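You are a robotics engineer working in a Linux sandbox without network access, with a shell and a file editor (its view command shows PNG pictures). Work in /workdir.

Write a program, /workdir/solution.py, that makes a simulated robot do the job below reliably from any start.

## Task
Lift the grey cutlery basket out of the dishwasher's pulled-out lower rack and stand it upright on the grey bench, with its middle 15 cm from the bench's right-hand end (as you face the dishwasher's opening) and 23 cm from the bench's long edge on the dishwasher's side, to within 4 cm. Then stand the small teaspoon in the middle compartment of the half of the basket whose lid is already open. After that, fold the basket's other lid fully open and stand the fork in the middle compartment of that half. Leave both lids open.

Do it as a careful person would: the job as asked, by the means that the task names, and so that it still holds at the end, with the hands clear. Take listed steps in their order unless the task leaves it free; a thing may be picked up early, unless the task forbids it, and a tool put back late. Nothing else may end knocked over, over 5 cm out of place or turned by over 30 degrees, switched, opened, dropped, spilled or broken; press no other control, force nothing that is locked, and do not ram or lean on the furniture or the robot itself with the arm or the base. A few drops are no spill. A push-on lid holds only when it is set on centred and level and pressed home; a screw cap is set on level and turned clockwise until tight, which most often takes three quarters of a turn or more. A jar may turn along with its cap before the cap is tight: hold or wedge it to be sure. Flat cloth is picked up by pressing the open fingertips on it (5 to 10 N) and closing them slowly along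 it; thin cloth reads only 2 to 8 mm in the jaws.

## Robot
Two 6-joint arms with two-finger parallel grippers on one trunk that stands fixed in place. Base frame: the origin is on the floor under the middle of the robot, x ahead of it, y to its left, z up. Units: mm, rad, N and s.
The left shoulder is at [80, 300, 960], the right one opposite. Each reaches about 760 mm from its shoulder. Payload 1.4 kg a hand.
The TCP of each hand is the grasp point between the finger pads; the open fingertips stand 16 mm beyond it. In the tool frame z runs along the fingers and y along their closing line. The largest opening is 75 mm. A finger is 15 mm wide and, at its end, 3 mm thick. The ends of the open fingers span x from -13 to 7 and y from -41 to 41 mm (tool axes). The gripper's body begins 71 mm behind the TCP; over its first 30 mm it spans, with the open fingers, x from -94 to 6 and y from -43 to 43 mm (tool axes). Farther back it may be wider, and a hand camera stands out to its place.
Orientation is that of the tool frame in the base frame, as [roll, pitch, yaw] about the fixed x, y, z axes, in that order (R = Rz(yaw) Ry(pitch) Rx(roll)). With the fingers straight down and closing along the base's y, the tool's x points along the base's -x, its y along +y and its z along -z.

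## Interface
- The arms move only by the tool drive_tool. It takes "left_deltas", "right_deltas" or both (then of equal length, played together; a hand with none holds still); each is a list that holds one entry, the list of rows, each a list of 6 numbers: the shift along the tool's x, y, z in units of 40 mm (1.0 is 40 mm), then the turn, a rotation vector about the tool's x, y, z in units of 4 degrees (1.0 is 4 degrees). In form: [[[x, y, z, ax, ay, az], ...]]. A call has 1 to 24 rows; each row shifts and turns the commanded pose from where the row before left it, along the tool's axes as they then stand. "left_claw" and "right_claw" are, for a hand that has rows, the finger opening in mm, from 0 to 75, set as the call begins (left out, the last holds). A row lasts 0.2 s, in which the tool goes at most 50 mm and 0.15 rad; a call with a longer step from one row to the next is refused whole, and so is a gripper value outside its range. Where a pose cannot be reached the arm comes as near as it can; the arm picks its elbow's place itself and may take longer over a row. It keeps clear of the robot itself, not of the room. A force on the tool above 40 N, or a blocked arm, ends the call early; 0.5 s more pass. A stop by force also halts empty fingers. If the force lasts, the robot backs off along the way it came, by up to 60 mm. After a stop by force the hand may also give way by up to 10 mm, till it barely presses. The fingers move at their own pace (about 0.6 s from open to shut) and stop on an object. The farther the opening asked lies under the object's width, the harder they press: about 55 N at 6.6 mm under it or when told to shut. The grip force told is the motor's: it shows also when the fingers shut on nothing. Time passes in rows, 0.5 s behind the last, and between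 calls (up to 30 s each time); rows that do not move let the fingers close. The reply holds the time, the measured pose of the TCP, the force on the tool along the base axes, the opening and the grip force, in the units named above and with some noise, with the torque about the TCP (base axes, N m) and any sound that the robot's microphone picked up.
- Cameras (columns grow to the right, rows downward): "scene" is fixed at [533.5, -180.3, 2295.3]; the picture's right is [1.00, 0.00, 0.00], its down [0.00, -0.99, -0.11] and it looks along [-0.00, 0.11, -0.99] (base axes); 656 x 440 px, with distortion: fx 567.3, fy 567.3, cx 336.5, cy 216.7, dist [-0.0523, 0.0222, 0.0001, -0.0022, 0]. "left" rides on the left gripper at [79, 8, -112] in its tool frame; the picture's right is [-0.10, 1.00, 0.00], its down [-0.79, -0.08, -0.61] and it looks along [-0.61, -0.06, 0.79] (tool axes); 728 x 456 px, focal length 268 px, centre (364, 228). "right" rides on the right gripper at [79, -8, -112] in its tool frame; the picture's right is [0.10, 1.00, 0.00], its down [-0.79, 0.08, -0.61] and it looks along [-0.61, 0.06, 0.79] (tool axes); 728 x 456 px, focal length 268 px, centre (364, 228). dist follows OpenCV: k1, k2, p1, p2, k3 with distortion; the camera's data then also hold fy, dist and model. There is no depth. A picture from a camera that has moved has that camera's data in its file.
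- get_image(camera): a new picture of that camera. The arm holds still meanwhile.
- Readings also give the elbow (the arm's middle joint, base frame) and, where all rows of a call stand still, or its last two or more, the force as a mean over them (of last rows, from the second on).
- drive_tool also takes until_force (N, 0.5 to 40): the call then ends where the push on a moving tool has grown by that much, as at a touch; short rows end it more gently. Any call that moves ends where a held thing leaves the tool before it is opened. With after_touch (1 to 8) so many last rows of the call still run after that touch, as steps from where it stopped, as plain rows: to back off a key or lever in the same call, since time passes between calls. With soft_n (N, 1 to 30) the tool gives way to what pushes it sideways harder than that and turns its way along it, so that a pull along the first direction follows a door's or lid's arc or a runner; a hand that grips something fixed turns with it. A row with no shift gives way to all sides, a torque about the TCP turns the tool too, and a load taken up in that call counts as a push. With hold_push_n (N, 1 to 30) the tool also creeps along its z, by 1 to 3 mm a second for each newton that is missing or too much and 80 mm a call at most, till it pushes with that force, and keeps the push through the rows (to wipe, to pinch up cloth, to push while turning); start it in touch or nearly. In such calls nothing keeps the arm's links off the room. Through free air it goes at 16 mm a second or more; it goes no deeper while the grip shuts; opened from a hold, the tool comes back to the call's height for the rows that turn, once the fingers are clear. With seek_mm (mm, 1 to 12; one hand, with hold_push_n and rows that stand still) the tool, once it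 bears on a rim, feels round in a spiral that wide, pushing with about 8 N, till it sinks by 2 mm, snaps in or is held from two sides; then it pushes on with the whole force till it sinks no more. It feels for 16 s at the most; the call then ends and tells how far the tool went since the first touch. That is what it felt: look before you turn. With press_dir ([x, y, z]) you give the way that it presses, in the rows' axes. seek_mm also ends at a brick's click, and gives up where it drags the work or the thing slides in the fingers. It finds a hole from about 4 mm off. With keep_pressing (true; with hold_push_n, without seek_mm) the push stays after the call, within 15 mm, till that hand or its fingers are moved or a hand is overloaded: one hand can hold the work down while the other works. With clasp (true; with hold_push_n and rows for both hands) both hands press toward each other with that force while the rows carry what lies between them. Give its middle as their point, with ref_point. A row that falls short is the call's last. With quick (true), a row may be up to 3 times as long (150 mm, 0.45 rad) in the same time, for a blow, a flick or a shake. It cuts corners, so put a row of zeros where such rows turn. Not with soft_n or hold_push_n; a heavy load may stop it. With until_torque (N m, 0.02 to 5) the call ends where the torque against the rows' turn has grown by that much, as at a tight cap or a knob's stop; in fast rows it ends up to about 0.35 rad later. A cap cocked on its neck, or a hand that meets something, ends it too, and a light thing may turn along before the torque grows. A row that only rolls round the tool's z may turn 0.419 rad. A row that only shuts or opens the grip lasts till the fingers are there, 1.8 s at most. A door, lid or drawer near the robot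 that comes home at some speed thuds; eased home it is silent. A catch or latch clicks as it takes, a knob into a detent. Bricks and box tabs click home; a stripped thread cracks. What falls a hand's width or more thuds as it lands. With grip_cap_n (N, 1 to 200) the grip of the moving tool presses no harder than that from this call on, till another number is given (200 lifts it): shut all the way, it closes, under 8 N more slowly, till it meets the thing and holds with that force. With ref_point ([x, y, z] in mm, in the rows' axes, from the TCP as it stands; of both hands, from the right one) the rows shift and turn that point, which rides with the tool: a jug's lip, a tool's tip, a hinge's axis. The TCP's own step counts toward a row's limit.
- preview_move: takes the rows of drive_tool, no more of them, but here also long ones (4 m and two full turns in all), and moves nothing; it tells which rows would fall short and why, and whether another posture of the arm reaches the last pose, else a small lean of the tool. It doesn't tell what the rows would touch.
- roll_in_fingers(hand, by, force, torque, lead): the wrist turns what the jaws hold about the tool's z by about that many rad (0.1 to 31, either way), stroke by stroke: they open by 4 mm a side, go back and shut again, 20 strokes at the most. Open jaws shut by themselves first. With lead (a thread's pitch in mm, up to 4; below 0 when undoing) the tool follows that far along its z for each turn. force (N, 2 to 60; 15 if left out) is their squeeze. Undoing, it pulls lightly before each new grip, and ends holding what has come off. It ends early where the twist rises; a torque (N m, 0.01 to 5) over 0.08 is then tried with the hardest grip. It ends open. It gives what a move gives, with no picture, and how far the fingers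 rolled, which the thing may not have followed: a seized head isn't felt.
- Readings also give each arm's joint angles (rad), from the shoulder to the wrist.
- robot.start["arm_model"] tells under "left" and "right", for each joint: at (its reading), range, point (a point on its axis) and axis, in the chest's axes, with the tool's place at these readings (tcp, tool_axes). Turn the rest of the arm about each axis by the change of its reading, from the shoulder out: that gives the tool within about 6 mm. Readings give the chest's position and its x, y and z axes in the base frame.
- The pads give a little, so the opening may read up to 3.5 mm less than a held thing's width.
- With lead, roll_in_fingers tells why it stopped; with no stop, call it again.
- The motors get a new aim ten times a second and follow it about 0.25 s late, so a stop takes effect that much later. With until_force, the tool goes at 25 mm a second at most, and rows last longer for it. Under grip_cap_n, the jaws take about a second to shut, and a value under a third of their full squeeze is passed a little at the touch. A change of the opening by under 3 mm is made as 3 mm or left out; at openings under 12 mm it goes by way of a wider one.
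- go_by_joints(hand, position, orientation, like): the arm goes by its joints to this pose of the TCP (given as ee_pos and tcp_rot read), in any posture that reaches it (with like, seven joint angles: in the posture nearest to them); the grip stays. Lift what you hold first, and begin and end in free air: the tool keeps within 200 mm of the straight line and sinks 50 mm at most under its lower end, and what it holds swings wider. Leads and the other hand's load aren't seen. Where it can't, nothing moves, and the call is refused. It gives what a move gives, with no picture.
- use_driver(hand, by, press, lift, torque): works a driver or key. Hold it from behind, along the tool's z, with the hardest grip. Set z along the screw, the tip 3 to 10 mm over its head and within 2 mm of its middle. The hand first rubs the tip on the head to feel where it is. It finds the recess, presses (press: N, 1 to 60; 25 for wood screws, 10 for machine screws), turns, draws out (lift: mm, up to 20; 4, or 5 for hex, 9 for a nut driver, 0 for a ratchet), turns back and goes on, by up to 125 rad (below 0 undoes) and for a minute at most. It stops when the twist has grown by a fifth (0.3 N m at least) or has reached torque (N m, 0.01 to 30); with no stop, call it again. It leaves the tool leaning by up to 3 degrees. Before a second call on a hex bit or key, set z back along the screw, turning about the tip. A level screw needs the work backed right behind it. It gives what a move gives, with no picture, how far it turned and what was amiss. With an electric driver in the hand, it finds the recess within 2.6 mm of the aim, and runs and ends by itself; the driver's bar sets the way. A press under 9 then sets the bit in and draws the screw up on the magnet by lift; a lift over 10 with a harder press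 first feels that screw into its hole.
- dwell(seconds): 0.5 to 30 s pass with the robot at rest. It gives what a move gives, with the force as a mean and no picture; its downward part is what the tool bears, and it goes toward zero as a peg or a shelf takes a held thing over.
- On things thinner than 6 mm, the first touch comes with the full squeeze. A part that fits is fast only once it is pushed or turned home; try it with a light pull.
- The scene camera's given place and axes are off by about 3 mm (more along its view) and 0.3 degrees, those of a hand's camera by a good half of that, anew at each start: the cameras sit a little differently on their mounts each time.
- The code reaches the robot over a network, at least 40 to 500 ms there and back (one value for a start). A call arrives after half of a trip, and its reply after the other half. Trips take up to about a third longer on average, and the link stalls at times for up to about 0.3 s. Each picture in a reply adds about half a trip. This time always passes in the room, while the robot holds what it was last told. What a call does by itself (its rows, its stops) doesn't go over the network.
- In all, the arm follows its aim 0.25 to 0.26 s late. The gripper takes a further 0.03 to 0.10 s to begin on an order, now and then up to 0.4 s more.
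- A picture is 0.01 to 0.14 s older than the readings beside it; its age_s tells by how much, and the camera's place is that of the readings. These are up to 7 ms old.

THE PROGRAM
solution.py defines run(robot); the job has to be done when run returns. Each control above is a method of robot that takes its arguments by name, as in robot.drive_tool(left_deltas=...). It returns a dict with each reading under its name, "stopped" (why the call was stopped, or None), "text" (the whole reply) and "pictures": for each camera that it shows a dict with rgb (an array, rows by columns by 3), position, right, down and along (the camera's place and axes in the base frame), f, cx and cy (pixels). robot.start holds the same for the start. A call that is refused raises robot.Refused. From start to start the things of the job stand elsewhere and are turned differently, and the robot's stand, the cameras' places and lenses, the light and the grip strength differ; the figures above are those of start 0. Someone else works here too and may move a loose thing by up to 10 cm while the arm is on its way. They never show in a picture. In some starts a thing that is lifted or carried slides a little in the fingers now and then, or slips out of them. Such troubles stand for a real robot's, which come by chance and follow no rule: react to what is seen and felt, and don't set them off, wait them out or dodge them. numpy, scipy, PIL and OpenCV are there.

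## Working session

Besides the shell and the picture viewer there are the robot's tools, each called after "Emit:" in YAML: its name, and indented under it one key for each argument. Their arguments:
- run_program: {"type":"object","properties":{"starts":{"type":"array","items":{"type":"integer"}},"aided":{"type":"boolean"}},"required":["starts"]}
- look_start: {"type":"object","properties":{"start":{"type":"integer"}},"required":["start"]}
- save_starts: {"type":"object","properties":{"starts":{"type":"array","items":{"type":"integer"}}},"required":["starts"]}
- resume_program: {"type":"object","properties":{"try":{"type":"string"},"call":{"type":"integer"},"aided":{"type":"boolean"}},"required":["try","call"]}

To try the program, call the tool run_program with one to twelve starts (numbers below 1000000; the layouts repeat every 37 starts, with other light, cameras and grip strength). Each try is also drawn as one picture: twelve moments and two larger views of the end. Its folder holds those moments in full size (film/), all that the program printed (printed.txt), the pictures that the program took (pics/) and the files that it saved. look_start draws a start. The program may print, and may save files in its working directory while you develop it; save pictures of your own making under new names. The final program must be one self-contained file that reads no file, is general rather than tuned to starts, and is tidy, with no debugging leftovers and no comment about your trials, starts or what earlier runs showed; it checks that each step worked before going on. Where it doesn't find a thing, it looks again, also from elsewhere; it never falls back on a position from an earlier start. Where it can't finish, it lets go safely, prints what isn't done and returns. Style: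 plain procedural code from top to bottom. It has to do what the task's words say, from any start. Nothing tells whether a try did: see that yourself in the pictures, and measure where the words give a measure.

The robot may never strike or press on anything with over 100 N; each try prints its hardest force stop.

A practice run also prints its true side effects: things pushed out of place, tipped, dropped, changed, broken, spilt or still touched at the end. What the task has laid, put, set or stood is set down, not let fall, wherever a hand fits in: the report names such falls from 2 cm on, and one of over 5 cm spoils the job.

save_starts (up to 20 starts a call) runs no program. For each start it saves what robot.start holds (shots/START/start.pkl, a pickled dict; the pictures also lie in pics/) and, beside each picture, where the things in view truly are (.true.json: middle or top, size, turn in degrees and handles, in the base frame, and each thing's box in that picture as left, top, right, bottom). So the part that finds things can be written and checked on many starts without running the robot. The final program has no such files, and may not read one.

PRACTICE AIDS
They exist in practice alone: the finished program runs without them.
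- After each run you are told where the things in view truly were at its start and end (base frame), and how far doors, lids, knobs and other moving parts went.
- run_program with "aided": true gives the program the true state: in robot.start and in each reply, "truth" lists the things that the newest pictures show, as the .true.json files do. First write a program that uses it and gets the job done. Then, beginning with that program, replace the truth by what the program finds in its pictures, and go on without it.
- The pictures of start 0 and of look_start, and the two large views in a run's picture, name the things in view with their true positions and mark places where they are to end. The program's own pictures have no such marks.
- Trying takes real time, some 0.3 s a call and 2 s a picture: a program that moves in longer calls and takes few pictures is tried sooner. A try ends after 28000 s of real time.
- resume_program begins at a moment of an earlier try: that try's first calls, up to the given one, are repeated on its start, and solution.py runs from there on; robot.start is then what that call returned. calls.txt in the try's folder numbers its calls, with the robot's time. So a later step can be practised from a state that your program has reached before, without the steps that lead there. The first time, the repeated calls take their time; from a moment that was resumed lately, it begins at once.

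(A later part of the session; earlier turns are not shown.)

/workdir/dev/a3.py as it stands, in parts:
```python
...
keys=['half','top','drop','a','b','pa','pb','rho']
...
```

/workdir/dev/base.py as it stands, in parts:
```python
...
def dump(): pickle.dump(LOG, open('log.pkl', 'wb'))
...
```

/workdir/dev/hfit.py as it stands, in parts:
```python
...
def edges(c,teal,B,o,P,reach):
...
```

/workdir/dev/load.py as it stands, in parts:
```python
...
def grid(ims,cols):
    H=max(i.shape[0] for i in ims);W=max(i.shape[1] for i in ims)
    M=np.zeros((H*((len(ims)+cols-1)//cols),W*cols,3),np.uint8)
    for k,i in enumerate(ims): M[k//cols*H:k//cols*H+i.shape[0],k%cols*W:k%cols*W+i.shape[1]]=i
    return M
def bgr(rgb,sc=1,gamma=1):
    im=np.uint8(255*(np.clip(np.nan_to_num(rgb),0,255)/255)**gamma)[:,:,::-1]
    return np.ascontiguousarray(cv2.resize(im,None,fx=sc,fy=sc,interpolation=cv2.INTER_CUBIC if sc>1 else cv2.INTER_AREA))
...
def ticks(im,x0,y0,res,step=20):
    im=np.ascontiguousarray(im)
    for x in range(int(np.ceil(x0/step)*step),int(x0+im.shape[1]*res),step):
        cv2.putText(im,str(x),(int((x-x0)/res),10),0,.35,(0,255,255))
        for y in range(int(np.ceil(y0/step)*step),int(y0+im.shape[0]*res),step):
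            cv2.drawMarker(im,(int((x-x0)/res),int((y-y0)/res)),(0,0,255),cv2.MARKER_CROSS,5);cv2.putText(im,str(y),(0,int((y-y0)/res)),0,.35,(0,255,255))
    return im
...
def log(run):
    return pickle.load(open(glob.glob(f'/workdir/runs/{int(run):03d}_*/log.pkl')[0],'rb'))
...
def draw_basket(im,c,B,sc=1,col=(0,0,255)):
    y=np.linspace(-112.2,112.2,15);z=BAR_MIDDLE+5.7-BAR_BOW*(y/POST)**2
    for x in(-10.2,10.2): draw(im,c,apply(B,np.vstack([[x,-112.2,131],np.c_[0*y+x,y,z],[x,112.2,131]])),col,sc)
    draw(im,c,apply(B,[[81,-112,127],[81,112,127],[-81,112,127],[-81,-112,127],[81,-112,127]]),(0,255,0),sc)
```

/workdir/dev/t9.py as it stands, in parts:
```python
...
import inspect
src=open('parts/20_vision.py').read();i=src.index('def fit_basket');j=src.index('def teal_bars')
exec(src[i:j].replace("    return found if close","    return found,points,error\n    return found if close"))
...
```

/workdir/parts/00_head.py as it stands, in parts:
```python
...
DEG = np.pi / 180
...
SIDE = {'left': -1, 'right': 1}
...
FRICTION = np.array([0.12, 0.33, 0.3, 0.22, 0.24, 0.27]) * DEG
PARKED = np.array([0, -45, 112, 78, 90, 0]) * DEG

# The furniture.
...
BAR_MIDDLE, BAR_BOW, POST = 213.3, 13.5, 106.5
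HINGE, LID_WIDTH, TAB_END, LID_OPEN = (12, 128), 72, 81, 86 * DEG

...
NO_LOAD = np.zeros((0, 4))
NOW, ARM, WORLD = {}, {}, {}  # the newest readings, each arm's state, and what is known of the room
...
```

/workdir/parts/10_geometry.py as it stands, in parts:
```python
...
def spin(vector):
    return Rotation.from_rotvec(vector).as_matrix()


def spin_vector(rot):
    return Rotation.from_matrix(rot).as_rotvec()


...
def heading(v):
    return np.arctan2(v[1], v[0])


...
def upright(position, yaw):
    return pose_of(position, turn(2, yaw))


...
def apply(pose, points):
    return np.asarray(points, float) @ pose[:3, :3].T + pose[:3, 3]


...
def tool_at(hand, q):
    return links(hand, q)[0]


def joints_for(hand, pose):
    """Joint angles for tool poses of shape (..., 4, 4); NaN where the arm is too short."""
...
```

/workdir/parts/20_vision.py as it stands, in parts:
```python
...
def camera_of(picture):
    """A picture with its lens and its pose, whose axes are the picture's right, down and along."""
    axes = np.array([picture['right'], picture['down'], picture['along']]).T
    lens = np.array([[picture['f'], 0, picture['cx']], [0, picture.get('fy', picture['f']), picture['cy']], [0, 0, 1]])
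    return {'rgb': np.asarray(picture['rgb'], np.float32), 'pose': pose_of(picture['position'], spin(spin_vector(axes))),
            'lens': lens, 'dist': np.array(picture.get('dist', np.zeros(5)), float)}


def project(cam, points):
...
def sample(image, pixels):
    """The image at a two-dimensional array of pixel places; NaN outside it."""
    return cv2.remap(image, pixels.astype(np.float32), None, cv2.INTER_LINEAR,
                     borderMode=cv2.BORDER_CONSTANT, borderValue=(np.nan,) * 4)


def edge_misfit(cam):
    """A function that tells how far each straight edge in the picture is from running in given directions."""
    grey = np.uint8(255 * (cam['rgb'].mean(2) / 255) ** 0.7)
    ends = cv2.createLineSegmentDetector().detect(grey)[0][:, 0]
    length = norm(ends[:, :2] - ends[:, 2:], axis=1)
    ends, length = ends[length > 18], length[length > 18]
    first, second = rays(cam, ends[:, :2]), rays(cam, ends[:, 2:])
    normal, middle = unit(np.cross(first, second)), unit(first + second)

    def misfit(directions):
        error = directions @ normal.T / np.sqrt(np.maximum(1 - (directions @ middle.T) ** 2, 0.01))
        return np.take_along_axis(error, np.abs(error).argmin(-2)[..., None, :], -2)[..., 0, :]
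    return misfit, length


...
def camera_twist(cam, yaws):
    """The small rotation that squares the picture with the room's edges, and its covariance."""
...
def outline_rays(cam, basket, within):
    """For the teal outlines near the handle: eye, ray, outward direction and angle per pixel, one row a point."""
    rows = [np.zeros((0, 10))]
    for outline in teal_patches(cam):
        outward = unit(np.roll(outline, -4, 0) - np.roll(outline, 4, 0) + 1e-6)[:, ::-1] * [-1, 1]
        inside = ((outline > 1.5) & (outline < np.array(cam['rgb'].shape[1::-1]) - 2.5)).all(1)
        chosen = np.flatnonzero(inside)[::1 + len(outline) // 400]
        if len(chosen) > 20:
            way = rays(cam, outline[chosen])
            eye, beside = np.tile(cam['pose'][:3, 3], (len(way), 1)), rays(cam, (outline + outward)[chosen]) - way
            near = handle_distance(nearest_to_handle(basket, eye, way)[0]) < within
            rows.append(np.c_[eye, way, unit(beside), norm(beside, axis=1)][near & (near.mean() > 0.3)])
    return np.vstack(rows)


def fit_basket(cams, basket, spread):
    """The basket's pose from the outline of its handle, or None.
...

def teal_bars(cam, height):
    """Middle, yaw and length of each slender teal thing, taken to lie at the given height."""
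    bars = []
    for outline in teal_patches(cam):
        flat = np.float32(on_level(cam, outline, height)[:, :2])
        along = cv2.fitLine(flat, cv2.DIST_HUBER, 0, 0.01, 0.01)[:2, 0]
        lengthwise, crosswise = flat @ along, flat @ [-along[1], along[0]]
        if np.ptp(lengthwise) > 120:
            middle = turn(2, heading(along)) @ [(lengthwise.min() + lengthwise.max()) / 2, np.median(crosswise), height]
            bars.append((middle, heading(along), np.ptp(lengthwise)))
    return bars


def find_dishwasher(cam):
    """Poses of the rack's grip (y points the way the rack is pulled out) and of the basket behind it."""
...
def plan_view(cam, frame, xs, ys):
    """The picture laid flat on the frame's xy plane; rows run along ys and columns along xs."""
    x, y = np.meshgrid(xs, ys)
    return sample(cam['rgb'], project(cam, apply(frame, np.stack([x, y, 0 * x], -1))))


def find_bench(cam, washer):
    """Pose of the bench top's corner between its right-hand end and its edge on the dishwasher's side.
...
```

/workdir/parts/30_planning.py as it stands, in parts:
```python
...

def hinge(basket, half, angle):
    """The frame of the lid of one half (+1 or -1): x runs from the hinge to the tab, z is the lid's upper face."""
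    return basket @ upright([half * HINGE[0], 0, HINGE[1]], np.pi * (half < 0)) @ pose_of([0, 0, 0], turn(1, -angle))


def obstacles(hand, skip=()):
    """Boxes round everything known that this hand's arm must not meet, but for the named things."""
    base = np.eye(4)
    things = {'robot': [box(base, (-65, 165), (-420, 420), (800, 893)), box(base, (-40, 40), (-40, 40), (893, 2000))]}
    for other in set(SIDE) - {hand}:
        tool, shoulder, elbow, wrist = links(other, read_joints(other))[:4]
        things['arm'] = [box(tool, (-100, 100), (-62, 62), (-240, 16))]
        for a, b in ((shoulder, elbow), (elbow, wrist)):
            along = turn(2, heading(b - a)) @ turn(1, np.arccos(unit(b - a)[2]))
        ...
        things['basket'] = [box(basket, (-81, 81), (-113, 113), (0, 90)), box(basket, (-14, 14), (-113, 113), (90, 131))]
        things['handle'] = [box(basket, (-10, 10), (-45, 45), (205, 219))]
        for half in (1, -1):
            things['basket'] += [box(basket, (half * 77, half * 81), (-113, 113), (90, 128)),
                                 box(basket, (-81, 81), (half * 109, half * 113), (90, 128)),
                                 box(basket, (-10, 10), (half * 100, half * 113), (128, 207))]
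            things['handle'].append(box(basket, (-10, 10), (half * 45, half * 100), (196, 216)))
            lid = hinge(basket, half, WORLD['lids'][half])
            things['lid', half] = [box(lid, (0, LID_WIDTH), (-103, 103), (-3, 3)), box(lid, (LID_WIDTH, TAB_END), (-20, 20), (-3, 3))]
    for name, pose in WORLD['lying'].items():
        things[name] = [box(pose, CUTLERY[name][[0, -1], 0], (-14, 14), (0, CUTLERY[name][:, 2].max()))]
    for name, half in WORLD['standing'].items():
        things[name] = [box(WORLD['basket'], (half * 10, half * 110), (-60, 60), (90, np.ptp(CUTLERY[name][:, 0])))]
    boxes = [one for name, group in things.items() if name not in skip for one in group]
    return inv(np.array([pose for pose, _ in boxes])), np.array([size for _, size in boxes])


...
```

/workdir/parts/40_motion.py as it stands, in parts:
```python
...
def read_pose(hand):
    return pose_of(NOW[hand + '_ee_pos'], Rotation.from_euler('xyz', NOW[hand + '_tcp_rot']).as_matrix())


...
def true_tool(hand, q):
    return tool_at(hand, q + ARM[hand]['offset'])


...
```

View /workdir/view/a.png

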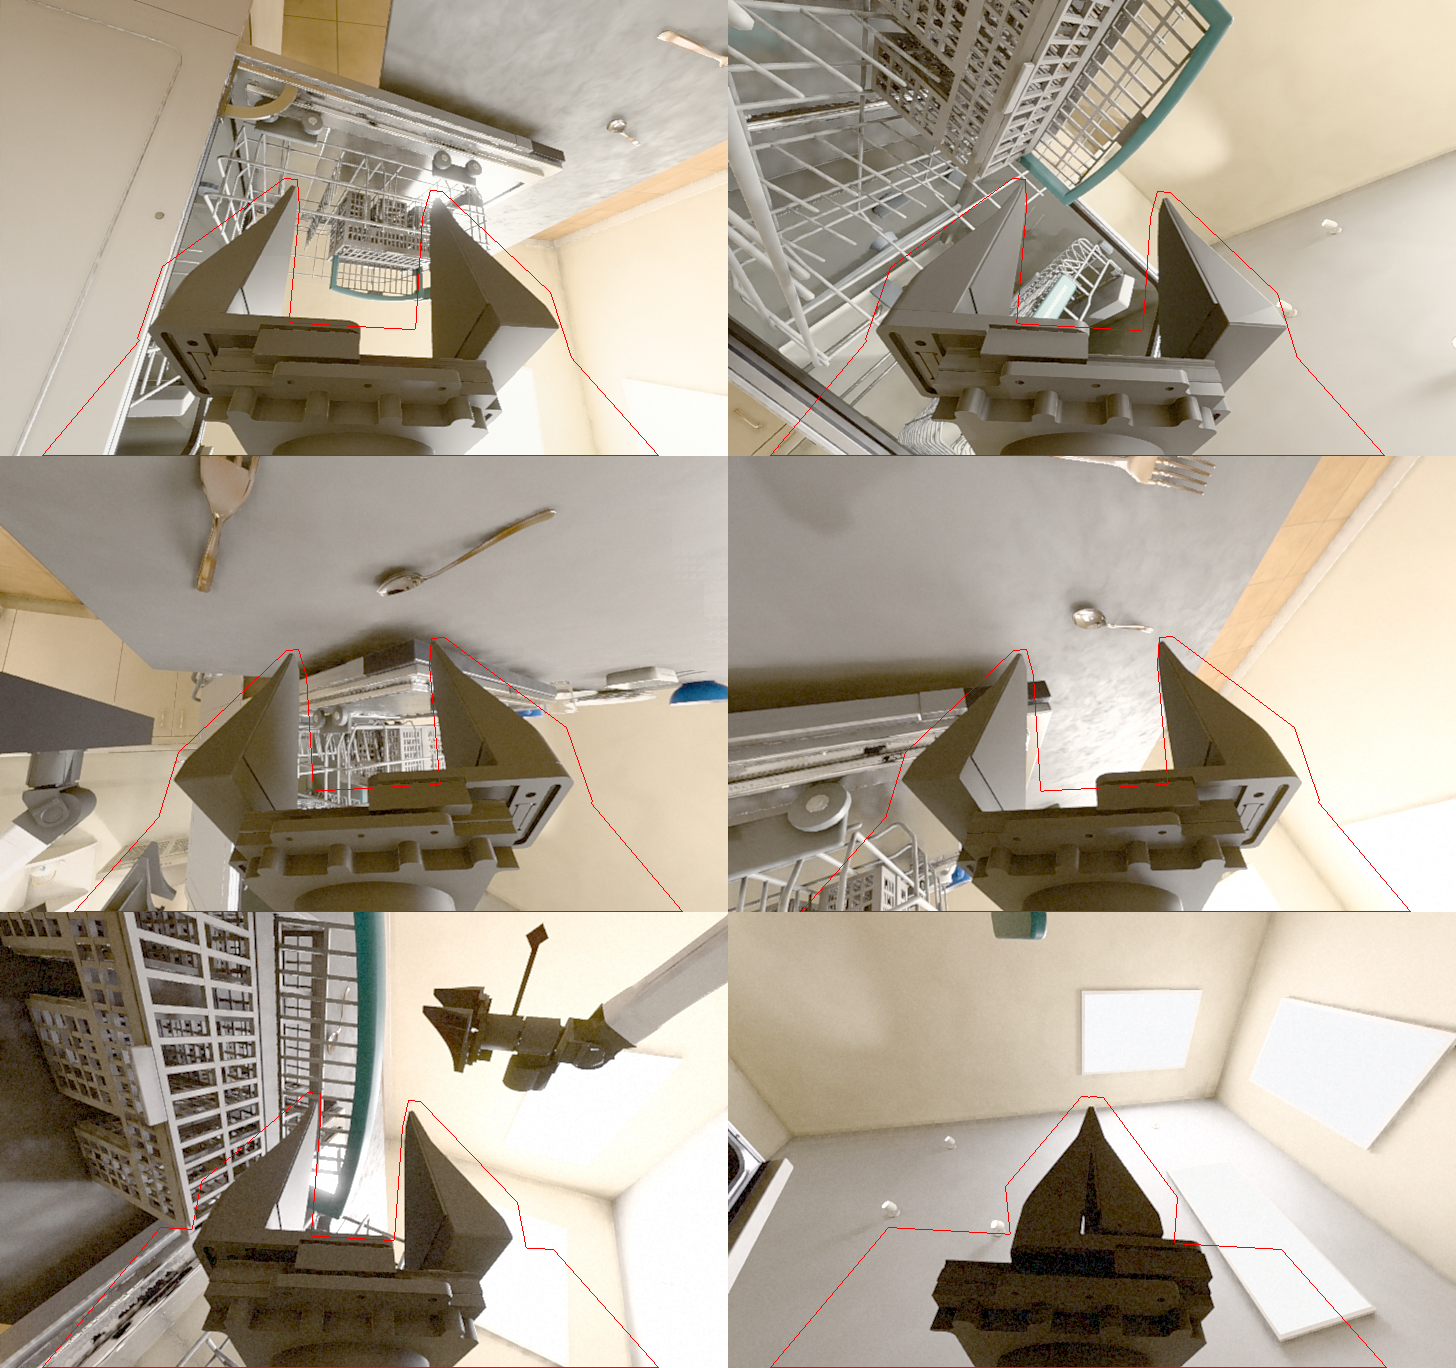

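```bash
cd /workdir && python3 - <<'E'
import re
p='parts/20_vision.py';s=open(p).read()
s=s.replace("""            'lens': lens, 'dist': np.array(picture.get('dist', np.zeros(5)), float)}
""","""            'lens': lens, 'dist': np.array(picture.get('dist', np.zeros(5)), float),
            'hidden': np.zeros(np.shape(picture['rgb'])[:2], np.float32)}
""")
s=s.replace('''def edge_misfit(cam):''','''def hide_hand(cam, tool, opening):
    """Marks the part of a hand camera's picture that shows the hand itself."""
    finger = np.array([[7, -2, 18], [7, 6, 18], [-10, -2, 18], [8, 26, -48], [8, 30, -72], [8, -2, -72], [-95, -2, -55]]) + [0, opening / 2, 0]
    body = [(x, y, z) for x in (-95, 10) for y in (-48, 48) for z in (-65, -150)]
    for part in (finger, finger * [1, -1, 1], body):
        cv2.fillConvexPoly(cam['hidden'], cv2.convexHull(np.int32(project(cam, apply(tool, part)))), 1)


def in_view(cam, pixels):
    return sample(cam['hidden'], pixels[None])[0] == 0


def edge_misfit(cam):''')
s=s.replace("""    ends, length = ends[length > 18], length[length > 18]
""","""    useful = (length > 18) & in_view(cam, (ends[:, :2] + ends[:, 2:]) / 2)
    ends, length = ends[useful], length[useful]
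""")
s=s.replace("""        inside = ((outline > 1.5) & (outline < np.array(cam['rgb'].shape[1::-1]) - 2.5)).all(1)
        chosen = np.flatnonzero(inside)[::1 + len(outline) // 400]
""","""        chosen = np.flatnonzero(in_view(cam, outline + 2 * outward))[::1 + len(outline) // 400]
""")
open(p,'w').write(s)
E
cat > parts/45_looking.py <<'E'
# ---------------------------------------------------------------- looking

def calibrate(hand):
    """Fits the offsets of the arm's joints to all that its camera has seen of the room's edges."""
    arm = ARM[hand]
    q, seen, weight = (np.array(column) for column in zip(*arm['sightings']))

    def misfit(offset):
        twist = spin_vector(seen @ tool_at(hand, q + offset)[:, :3, :3].transpose(0, 2, 1))
        stray = tool_at(hand, AT_WORK + offset)[:3, 3] - tool_at(hand, AT_WORK)[:3, 3]
        return np.r_[(weight @ twist[..., None]).ravel(), offset / OFFSET_SPREAD, stray / 6]
    arm['offset'] = least_squares(misfit, arm['offset'], loss='soft_l1', f_scale=1.5).x


def look(hand):
    """A picture from the hand's camera; it also improves the arm's calibration, unless the arm is loaded."""
    arm = ARM[hand]
    cam = camera_of(WORLD['robot'].get_image(camera=hand)['pictures'][hand])
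    read = cam['pose'] @ inv(arm['mount'])
    q = joints_for(hand, read)
    hide_hand(cam, read, NOW[hand + '_opening'])
    cam['pose'] = true_tool(hand, q) @ arm['mount']
    if not len(arm['load']):
        twist, doubt = camera_twist(cam, room_yaws())
        weight = inv(np.linalg.cholesky(doubt + np.eye(3) * (0.25 * DEG) ** 2))
        arm['sightings'].append((q, spin(twist) @ true_tool(hand, q)[:3, :3], weight))
        calibrate(hand)
    cam['pose'] = true_tool(hand, q) @ arm['mount']
    return cam


def room_yaws():
    return [heading(WORLD[name][:, 0]) for name in ('washer', 'bench')]
E
cat >> parts/00_head.py <<'E'
E
python3 - <<'E'
p='/workdir/parts/00_head.py';s=open(p).read()
s=s.replace("PARKED = np.array([0, -45, 112, 78, 90, 0]) * DEG\n","""OFFSET_SPREAD = np.array([0.6, 3, 4, 5, 2, 3]) * DEG
PARKED = np.array([0, -45, 112, 78, 90, 0]) * DEG
AT_WORK = np.array([0, 28, 103, 49, 90, 0]) * DEG
""")
open(p,'w').write(s)
E
cat >> dev/load.py <<'E'
class Replay:
    """Feeds logged pictures to look()."""
    def __init__(s): s.e=None
    def get_image(s,camera): return s.e['reply']
def replay_looks(run):
    st,L=log(run);R=Replay();NOW.update(st);WORLD.update(robot=R,lying={},standing={})
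    c=camera_of(st['pictures']['scene']);WORLD['washer'],WORLD['basket']=find_dishwasher(c);WORLD['bench']=find_bench(c,WORLD['washer']);WORLD['lids']={1:0,-1:LID_OPEN}
    for h in SIDE: ARM[h]=dict(offset=np.zeros(6),claw=75,load=NO_LOAD,sightings=[],mount=inv(read_pose(h))@camera_of(st['pictures'][h])['pose'])
    for e in L:
        if e['call']=='get_image' and e['args']['camera']!='scene':
            R.e=e;NOW.update(e['now']);h=e['args']['camera'];c=look(h);c.update(name=h,e=e);yield c
E
cat > dev/t13.py <<'E'
from load import *
B=upright([696,-236,837],165*DEG);ims=[];C=[]
for c in replay_looks(8):
    h=c['name'];q,seen,w=ARM[h]['sightings'][-1];d=None
    if h=='right':
        b=fit_basket([c],B,[12,12,12,.003,.003,.01]);im=bgr(c['rgb'],1,.6);C.append(c)
        if b is not None: d=apply(B,[0,0,213])-apply(b,[0,0,213]);draw_basket(im,c,b)
        ims.append(im[:300,100:700])
    print(h[0],ARM[h]['offset']/DEG,spin_vector(seen@true_tool(h,q)[:3,:3].T)/DEG,d)
pickle.dump([{k:v for k,v in c.items() if k!='e'} for c in C],open('dev/r008.pkl','wb'))
cv2.imwrite('view/a.png',grid(ims[:15],3))
E
rm dev/cams_start.pkl dev/vp007.pkl; time python3 dev/t13.py
```

```text
l [ 0.  -4.4  5.4 -7.5 -0.7 -1.7] [-0.  -0.1 -0. ] None
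r [ 0.   2.8 -3.2  4.5  0.7  0. ] [-0.  0. -0.] [-17.7  -3.8 -12.6]
r [-0.3  2.9 -3.4  4.8  0.4 -0.3] [ 0.1  0.3 -0. ] [ 3.  -5.9 -7. ]
r [ 0.4  3.4 -3.9  5.6  0.9  0.6] [ 0.2  0.3 -0.1] None
r [ 0.4  3.4 -4.   5.6  0.9  0.5] [-0.1  0.   0. ] [  1.2  -8.8 -10.5]
r [ 0.3  3.4 -4.   5.6  0.9  0.4] [-0.2 -0.  -0.2] [ 2.7 -6.9 -2.9]
r [ 0.3  3.4 -4.   5.6  0.8  0.4] [0.  0.  0.3] [ 2.2 -3.3  0. ]
r [ 0.4  3.5 -4.   5.7  0.9  0.4] [ 0.1  0.1 -0.1] [ 1.8 -6.2 -5.2]
r [ 0.4  3.5 -4.   5.7  0.9  0.5] [ 0.2  0.1 -0. ] [ 3.5  2.2 -8.1]
r [ 0.6  3.5 -4.   5.7  1.1  0.5] [-0.3  0.   0.1] [ 7.3 -7.5  0.9]
r [ 0.6  3.5 -4.1  5.8  1.1  0.6] [-0.   0.3 -0.1] None
r [ 0.7  3.6 -4.1  5.9  1.2  0.6] [-0.   0.4 -0.1] None
r [ 0.7  3.6 -4.1  5.8  1.2  0.6] [-0.1 -0.1  0.2] None
r [ 0.8  3.6 -4.1  5.9  1.3  0.7] [-0.   0.1 -0.1] None
r [ 0.8  3.6 -4.1  5.9  1.3  0.7] [-0.   0.   0.3] [ 8.4 -7.5  1.5]
r [ 0.7  3.6 -4.1  5.9  1.2  0.7] [ 0.2 -0.1 -0.2] [ 2.  -5.4  2.9]
l [-0.5 -4.   5.  -6.9 -1.1 -2. ] [0.1 0.3 0.1] None
l [-0.3 -3.9  4.8 -6.8 -1.1 -1.9] [-0.1  0.1 -0.1] None
l [-0.3 -4.   4.9 -6.8 -1.  -1.8] [ 0.2 -0.   0.2] None
l [-0.7 -3.9  4.8 -6.7 -1.2 -2.1] [-0.   0.4  0.4] None
l [-0.7 -3.9  4.7 -6.6 -1.2 -2.1] [0.3 0.2 0. ] None
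l [-0.7 -3.8  4.7 -6.6 -1.2 -2.2] [-0.   0.2 -0.2] None
l [-0.7 -3.8  4.7 -6.6 -1.1 -2.2] [ 0.3 -0.1 -0.2] None
l [-0.7 -3.8  4.7 -6.6 -1.2 -2.1] [-0.2  0.1  0.1] None
l [-0.7 -3.9  4.7 -6.6 -1.1 -2.2] [ 0.3 -0.2  0. ] None
l [-0.6 -3.8  4.7 -6.6 -1.1 -2.1] [-0.   0.2 -0.1] None
l [-0.6 -3.8  4.7 -6.6 -1.2 -2.2] [-0.1  0.3 -0.1] None
l [-0.6 -3.8  4.7 -6.6 -1.2 -2.2] [-0.  -0.1 -0.1] None
l [-0.6 -3.8  4.7 -6.6 -1.2 -2.2] [ 0.4  0.2 -0.1] None
l [-0.6 -3.8  4.7 -6.6 -1.1 -2.2] [0.1 0.  0.2] None
l [-0.7 -3.8  4.7 -6.5 -1.2 -2.2] [-0.7  6.9 -4.2] None
l [-0.6 -3.8  4.7 -6.5 -1.2 -2.2] [ 0.1  0.2 -0.2] None
real	0m5.747s
user	0m5.672s
sys	0m0.333s
```

View /workdir/view/a.png

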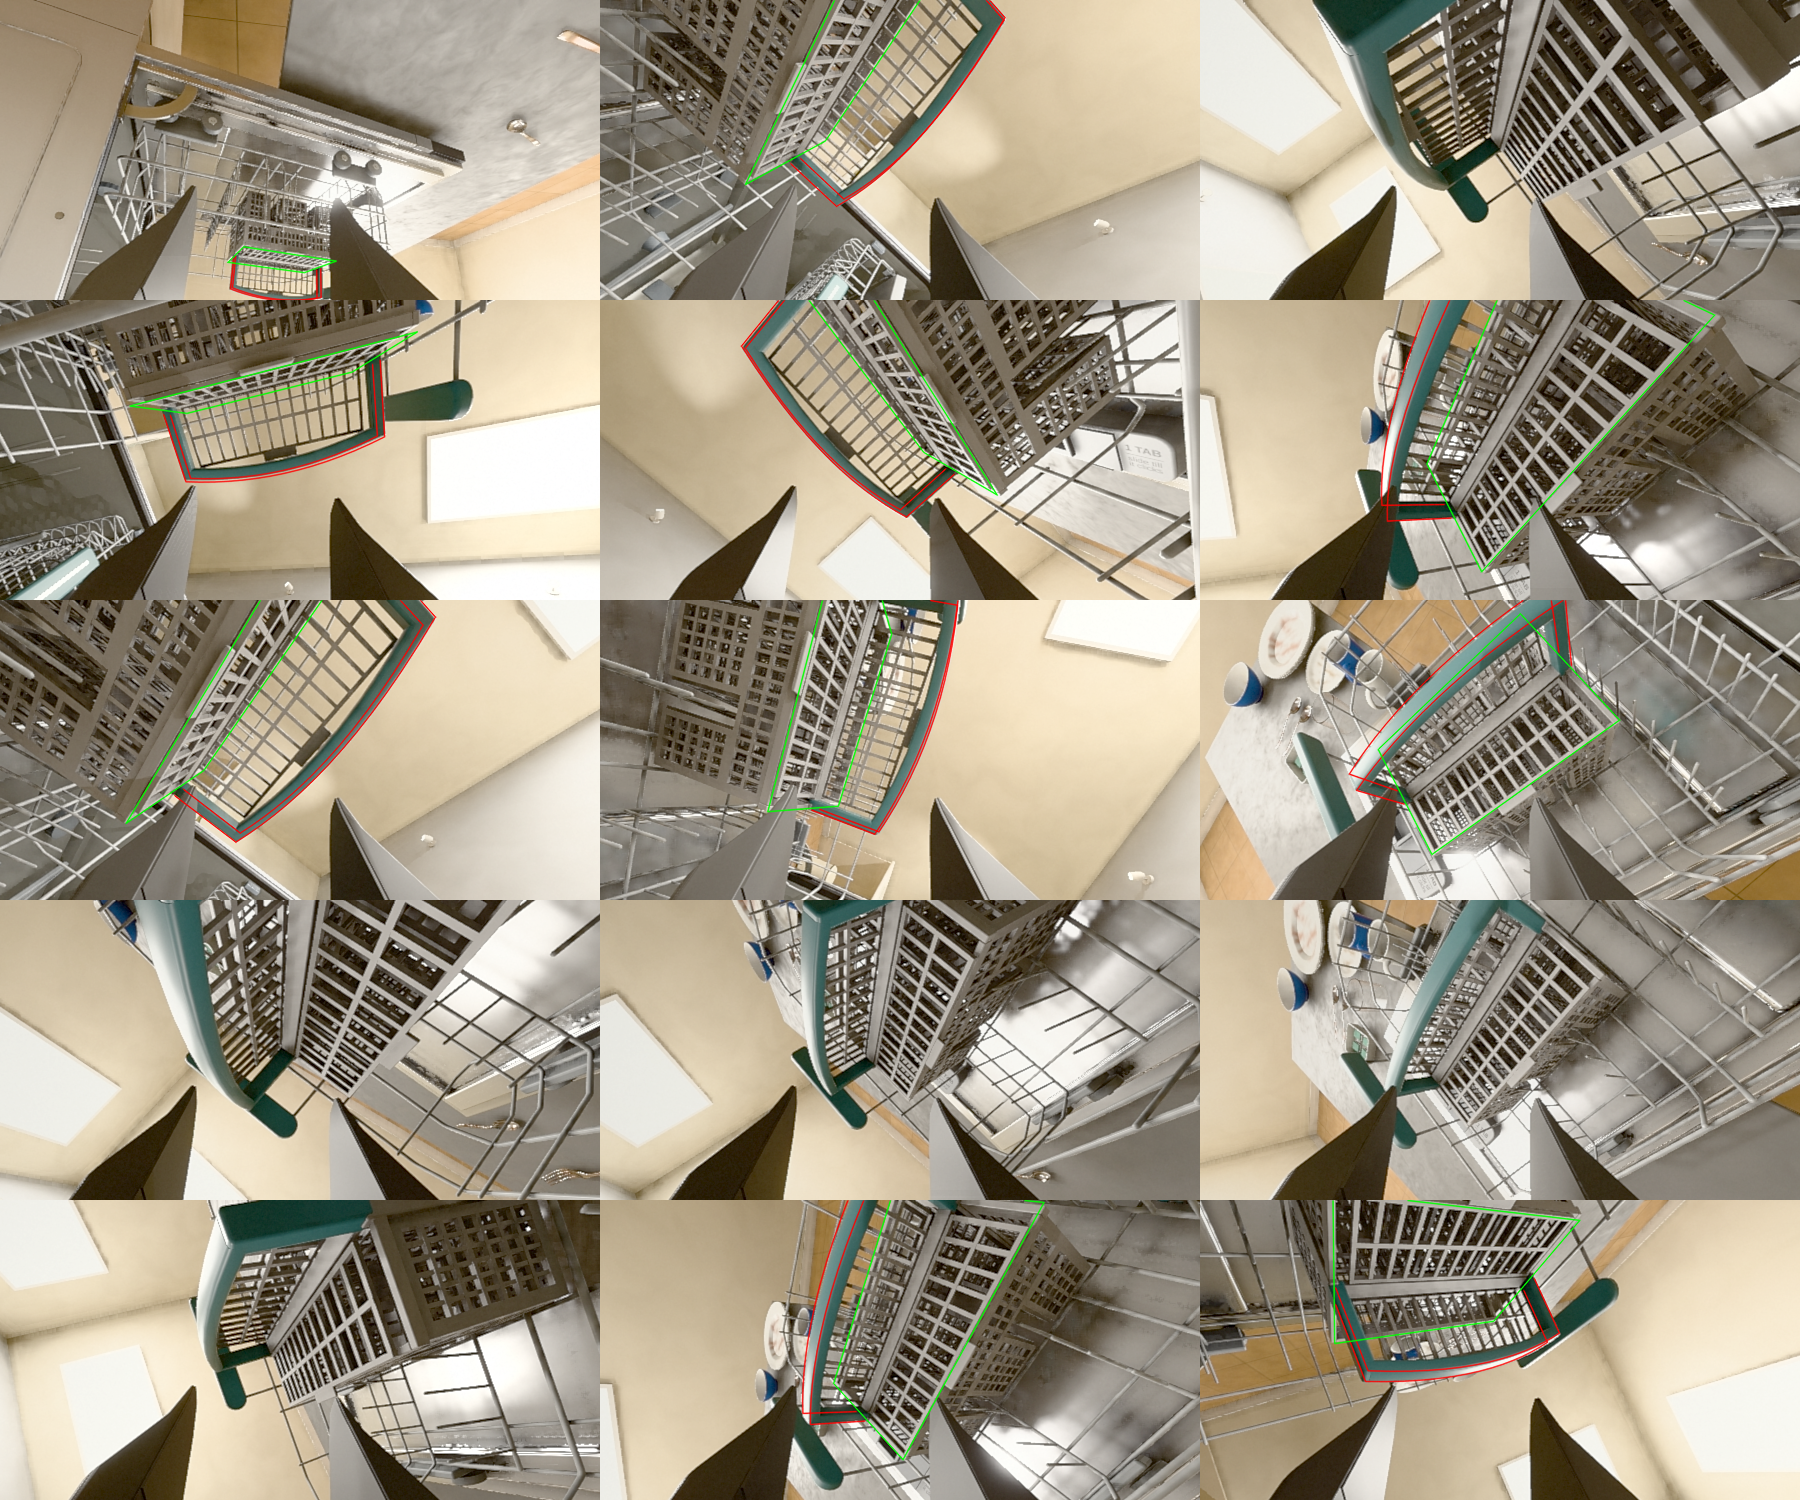

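```bash
cd /workdir && cat > dev/t14.py <<'E'
from load import *
C=pickle.load(open('dev/r008.pkl','rb'));B=upright([696,-236,837],165*DEG);ims=[]
for k,half,ang in((1,-1,86),(4,-1,86),(6,-1,86),(3,-1,86),(14,1,0),(8,1,0),(5,1,0),(13,1,0)):
    c=C[k];b=fit_basket([c],B,[12,12,12,.003,.003,.01]);F=hinge(b,half,ang*DEG)@upright([0,0,0],-np.pi/2)
    v=plan_view(c,F,np.arange(-120,120,.3),np.arange(-10,95,.3));ims.append(ticks(bgr(v,1,.6),-120,-10,.3))
cv2.imwrite('view/a.png',grid(ims,2))
E
python3 dev/t14.py
```

```text
(no output)
```

View /workdir/view/a.png

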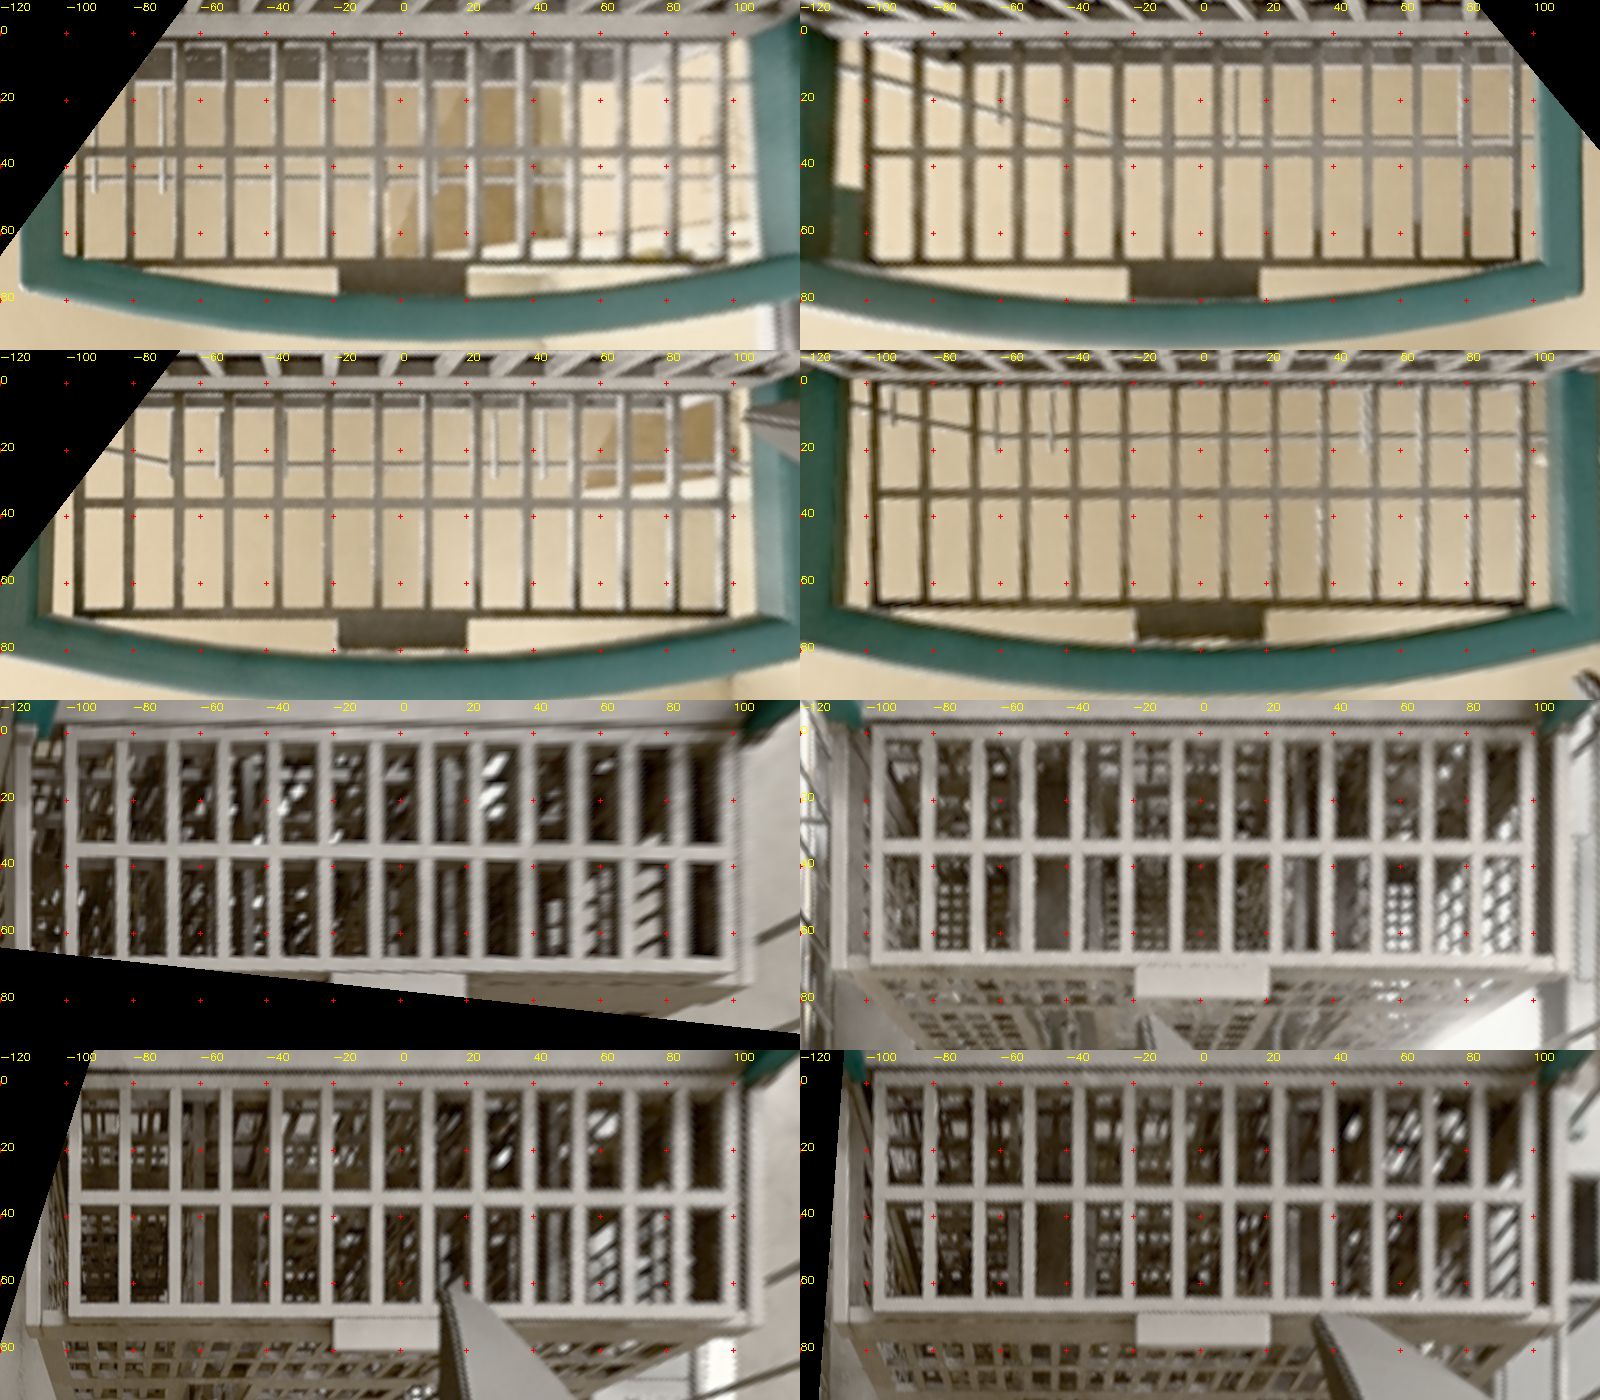

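```bash
cd /workdir && python3 - <<'E'
p='parts/00_head.py';s=open(p).read()
s=s.replace("(12, 128), 72, 81, 86 * DEG","(12, 128), 70, 79, 86 * DEG");open(p,'w').write(s)
p='parts/30_planning.py';s=open(p).read()
i=s.index("def hinge(");j=s.index("def obstacles(");h=s[i:j];s=s[:i]+s[j:]
s=s.replace("(0, LID_WIDTH), (-103, 103)","(0, LID_WIDTH), (-99, 99)");open(p,'w').write(s)
p='parts/20_vision.py';s=open(p).read()
s=s.replace("def teal_bars(",h+'''def lid_angle(cam, basket, half):
    """The angle at which the grid of the lid fits the picture best, and how well it fits there."""
    ribs = [(x, y, 0, 0, 1) for x in (10, 24, 45, 58) for y in np.arange(-97.5, 98, 15)]
    bars = [(x, y, 0, 1, 0) for x in (35, LID_WIDTH - 1.5) for y in np.arange(-90, 91, 15)]
    grid = np.array(ribs + bars)
    across, along = 4.5 * grid[:, [3, 4, 2]], 4 * grid[:, [4, 3, 2]]
    shifts = np.mgrid[-3:3.1:1.5, -4:4.1:1.33, 0:1].reshape(3, -1).T[:, None]
    light = np.where(cam['hidden'] > 0, np.nan, np.log(cv2.GaussianBlur(cam['rgb'].mean(2), (0, 0), 0.6) + 8))
    fits = []
    for angle in np.arange(-2, 92, 0.75) * DEG:
        lid = hinge(basket, half, angle)
        middle, *round_it = (sample(light, project(cam, apply(lid, grid[:, :3] + shifts + step)))
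                             for step in (0, across, -across, along, -along))
        change = np.tanh(np.abs(np.array(round_it) - middle) / 0.3)
        fits.append((np.nan_to_num(change[:2].min(0) - change[2:].mean(0)).mean(1).max(), angle))
    return max(fits)[::-1]


def teal_bars(''');open(p,'w').write(s)
E
cat > dev/t15.py <<'E'
from load import *
C=pickle.load(open('dev/r008.pkl','rb'));B=upright([696,-236,837],165*DEG);ims=[]
for k,c in enumerate(C):
    b=fit_basket([c],B,[12,12,12,.003,.003,.01])
    if b is not None:
        t0=time.time();print(k,apply(inv(b),c['pose'][:3,3]).round(),*[(round(a/DEG,1),round(float(f),2)) for a,f in (lid_angle(c,b,h) for h in(1,-1))],round(time.time()-t0,2))
st,L=log(7) if 0 else (0,0)
D=pickle.load(open('dev/fit007.pkl','rb'));print(type(D),len(D),type(D[0]), D[0].keys() if isinstance(D[0],dict) else [type(x) for x in D[0]])
E
python3 dev/t15.py; cat dev/a3.py | head -30; tail -20 runs/007_start0/printed.txt
```

```text
0 [610. 239. 286.] (np.float64(0.2), 0.17) (np.float64(91.8), 0.23) 0.28
1 [263. -95. 213.] (np.float64(1.8), 0.42) (np.float64(82.0), 0.48) 0.28
3 [316.   7. 164.] (np.float64(-1.2), 0.68) (np.float64(84.2), 0.7) 0.28
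4 [277.  75. 191.] (np.float64(1.8), 0.52) (np.float64(82.0), 0.63) 0.28
5 [168.  84. 295.] (np.float64(0.2), 0.77) (np.float64(83.5), 0.41) 0.28
6 [239. -23. 172.] (np.float64(2.5), 0.38) (np.float64(82.0), 0.64) 0.28
7 [271.  59. 249.] (np.float64(1.8), 0.58) (np.float64(82.8), 0.44) 0.28
8 [168.  24. 388.] (np.float64(-2.0), 0.79) (np.float64(91.8), 0.2) 0.29
13 [212.  46. 333.] (np.float64(-1.2), 0.78) (np.float64(82.8), 0.39) 0.27
14 [210. 163. 290.] (np.float64(-0.5), 0.73) (np.float64(88.8), 0.44) 0.28
<class 'tuple'> 4 <class 'list'> [<class 'dict'>, <class 'dict'>, <class 'dict'>, <class 'dict'>, <class 'dict'>, <class 'dict'>, <class 'dict'>, <class 'dict'>, <class 'dict'>, <class 'dict'>, <class 'dict'>, <class 'dict'>, <class 'dict'>, <class 'dict'>, <class 'dict'>, <class 'dict'>, <class 'dict'>, <class 'dict'>, <class 'dict'>, <class 'dict'>, <class 'dict'>, <class 'dict'>, <class 'dict'>]
from hfit import *
CAM,D,OFF=pickle.load(open('dev/cams007.pkl','rb'))
idx=list(range(4,28));idx.remove(5)
V=[moved(CAM[k],np.r_[0,0,0,(Rot.from_rotvec(D[k][3])*Rot.from_matrix(camR(CAM[k]).T@camR(D[k][1])).inv()).as_rotvec()]) for k in idx]
o=np.array([318,-52,710.]);yaw=-116.
P=dict(PAR);xs=[np.zeros(6)]*len(V);sig=np.array([4,4,4,.002,.002,.002])
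keys=['half','top','drop','a','b','pa','pb','rho']
for it in range(4):
    B=rz(np.radians(yaw))
    F=[fit(v,B,o,P,x,sig,reaches=(8,4,3) if it==0 else (3,)) for v,x in zip(V,xs)];xs=[f[0] for f in F]
    def g(y):
        Q=dict(P);Q.update(zip(keys,y));out=[];B=rz(np.radians(y[-1]))
        for k,(v,(x0,e,n,ok,_)) in enumerate(zip(V,F)):
            x=y[len(keys)+6*k:len(keys)+6*k+6];cc=moved(v,x);X=outline(Q,B.T@(moved(v,x0)['position']-o))[0]@B.T+o
            out+=[((proj(cc,X[ok])-e[ok])*n[ok]).sum(1)/.5,x/sig]
        return np.concatenate(out+[[(Q['top']-219)*5]])
    r=least_squares(g,np.r_[[P[k] for k in keys],np.ravel(xs),yaw],loss='cauchy',x_scale='jac',max_nfev=8)
    P.update(zip(keys,r.x));xs=list(r.x[len(keys):-1].reshape(-1,6));yaw=r.x[-1];print({k:round(float(v),1) for k,v in P.items()},yaw)
for k,x,f in zip(idx,xs,F): print(k,x[:3],f[3].sum(),end=' | ')
V=[moved(v,x) for v,x in zip(V,xs)];B=rz(np.radians(yaw));pickle.dump((V,B,o,P),open('dev/fit007.pkl','wb'))
ims=[]
for z,ks in ((128,(7,10,13,17)),(90,(11,14,16)),(3,(11,16))):
    Pl=plane(-130,130,-110,110,z,.4)[...,[1,0,2]]@B.T+o;a=[]
    for k in ks:
        im,ok=warp(V[idx.index(k)],Pl);im[~ok]=np.nan;a.append(im)
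    ims.append(ticks(np.nan_to_num(np.nanmean(a,0)).astype(np.uint8)[:,:,::-1],-130,110,.4,20))
a=[]
for k in (6,12,13,23):
    Pl=plane(-130,130,-10,210,-80,.4)[...,[2,0,1]]@B.T+o;im,ok=warp(V[idx.index(k)],Pl);im[~ok]=np.nan;a.append(im)
ims.append(ticks(np.nan_to_num(np.nanmean(a,0)).astype(np.uint8)[:,:,::-1],-130,210,.4,20))
down r t 37.2 p [314.1 -44.5 928.7] err [-0.9  0.5 11.7] [ 1.4 -4.   0.9] bias [ 0.1 -0.1 -0.  -2.2 -0.9  0.3] F [-1.2, -0.6, 3.5] open 13.3 
open r t 38.4 p [313.5 -44.4 927.6] err [-1.5  0.6 10.6] [ 1.2 -3.5  1. ] bias [ 0.1 -0.1 -0.  -2.2 -0.9  0.3] F [-1.0, 0.4, 2.5] open 50.2 
free r t 39.8 p [312.  -44.8 930.8] err [-1.5 -0.4  2.8] [ 1.2 -1.   0.8] bias [ 0.1 -0.1 -0.  -2.2 -0.9  0.3] F [0.1, -0.1, -4.3] open 50.2 
back r t 41.2 p [302.1 -98.2 945.2] err [0.6 2.9 1.7] [ 1.  -1.   0.6] bias [ 0.1 -0.1 -0.  -2.2 -0.9  0.3] F [-0.2, 1.6, -2.7] open 50.2 
 l t 199.9 p [ 341.5  103.  1124.9] err [ 0.3  0.5 -1.8] [-0.   0.8 -0.2] bias [0. 0. 0. 0. 0. 0.] F [2.2, -0.7, 0.9] open 74.9 
```

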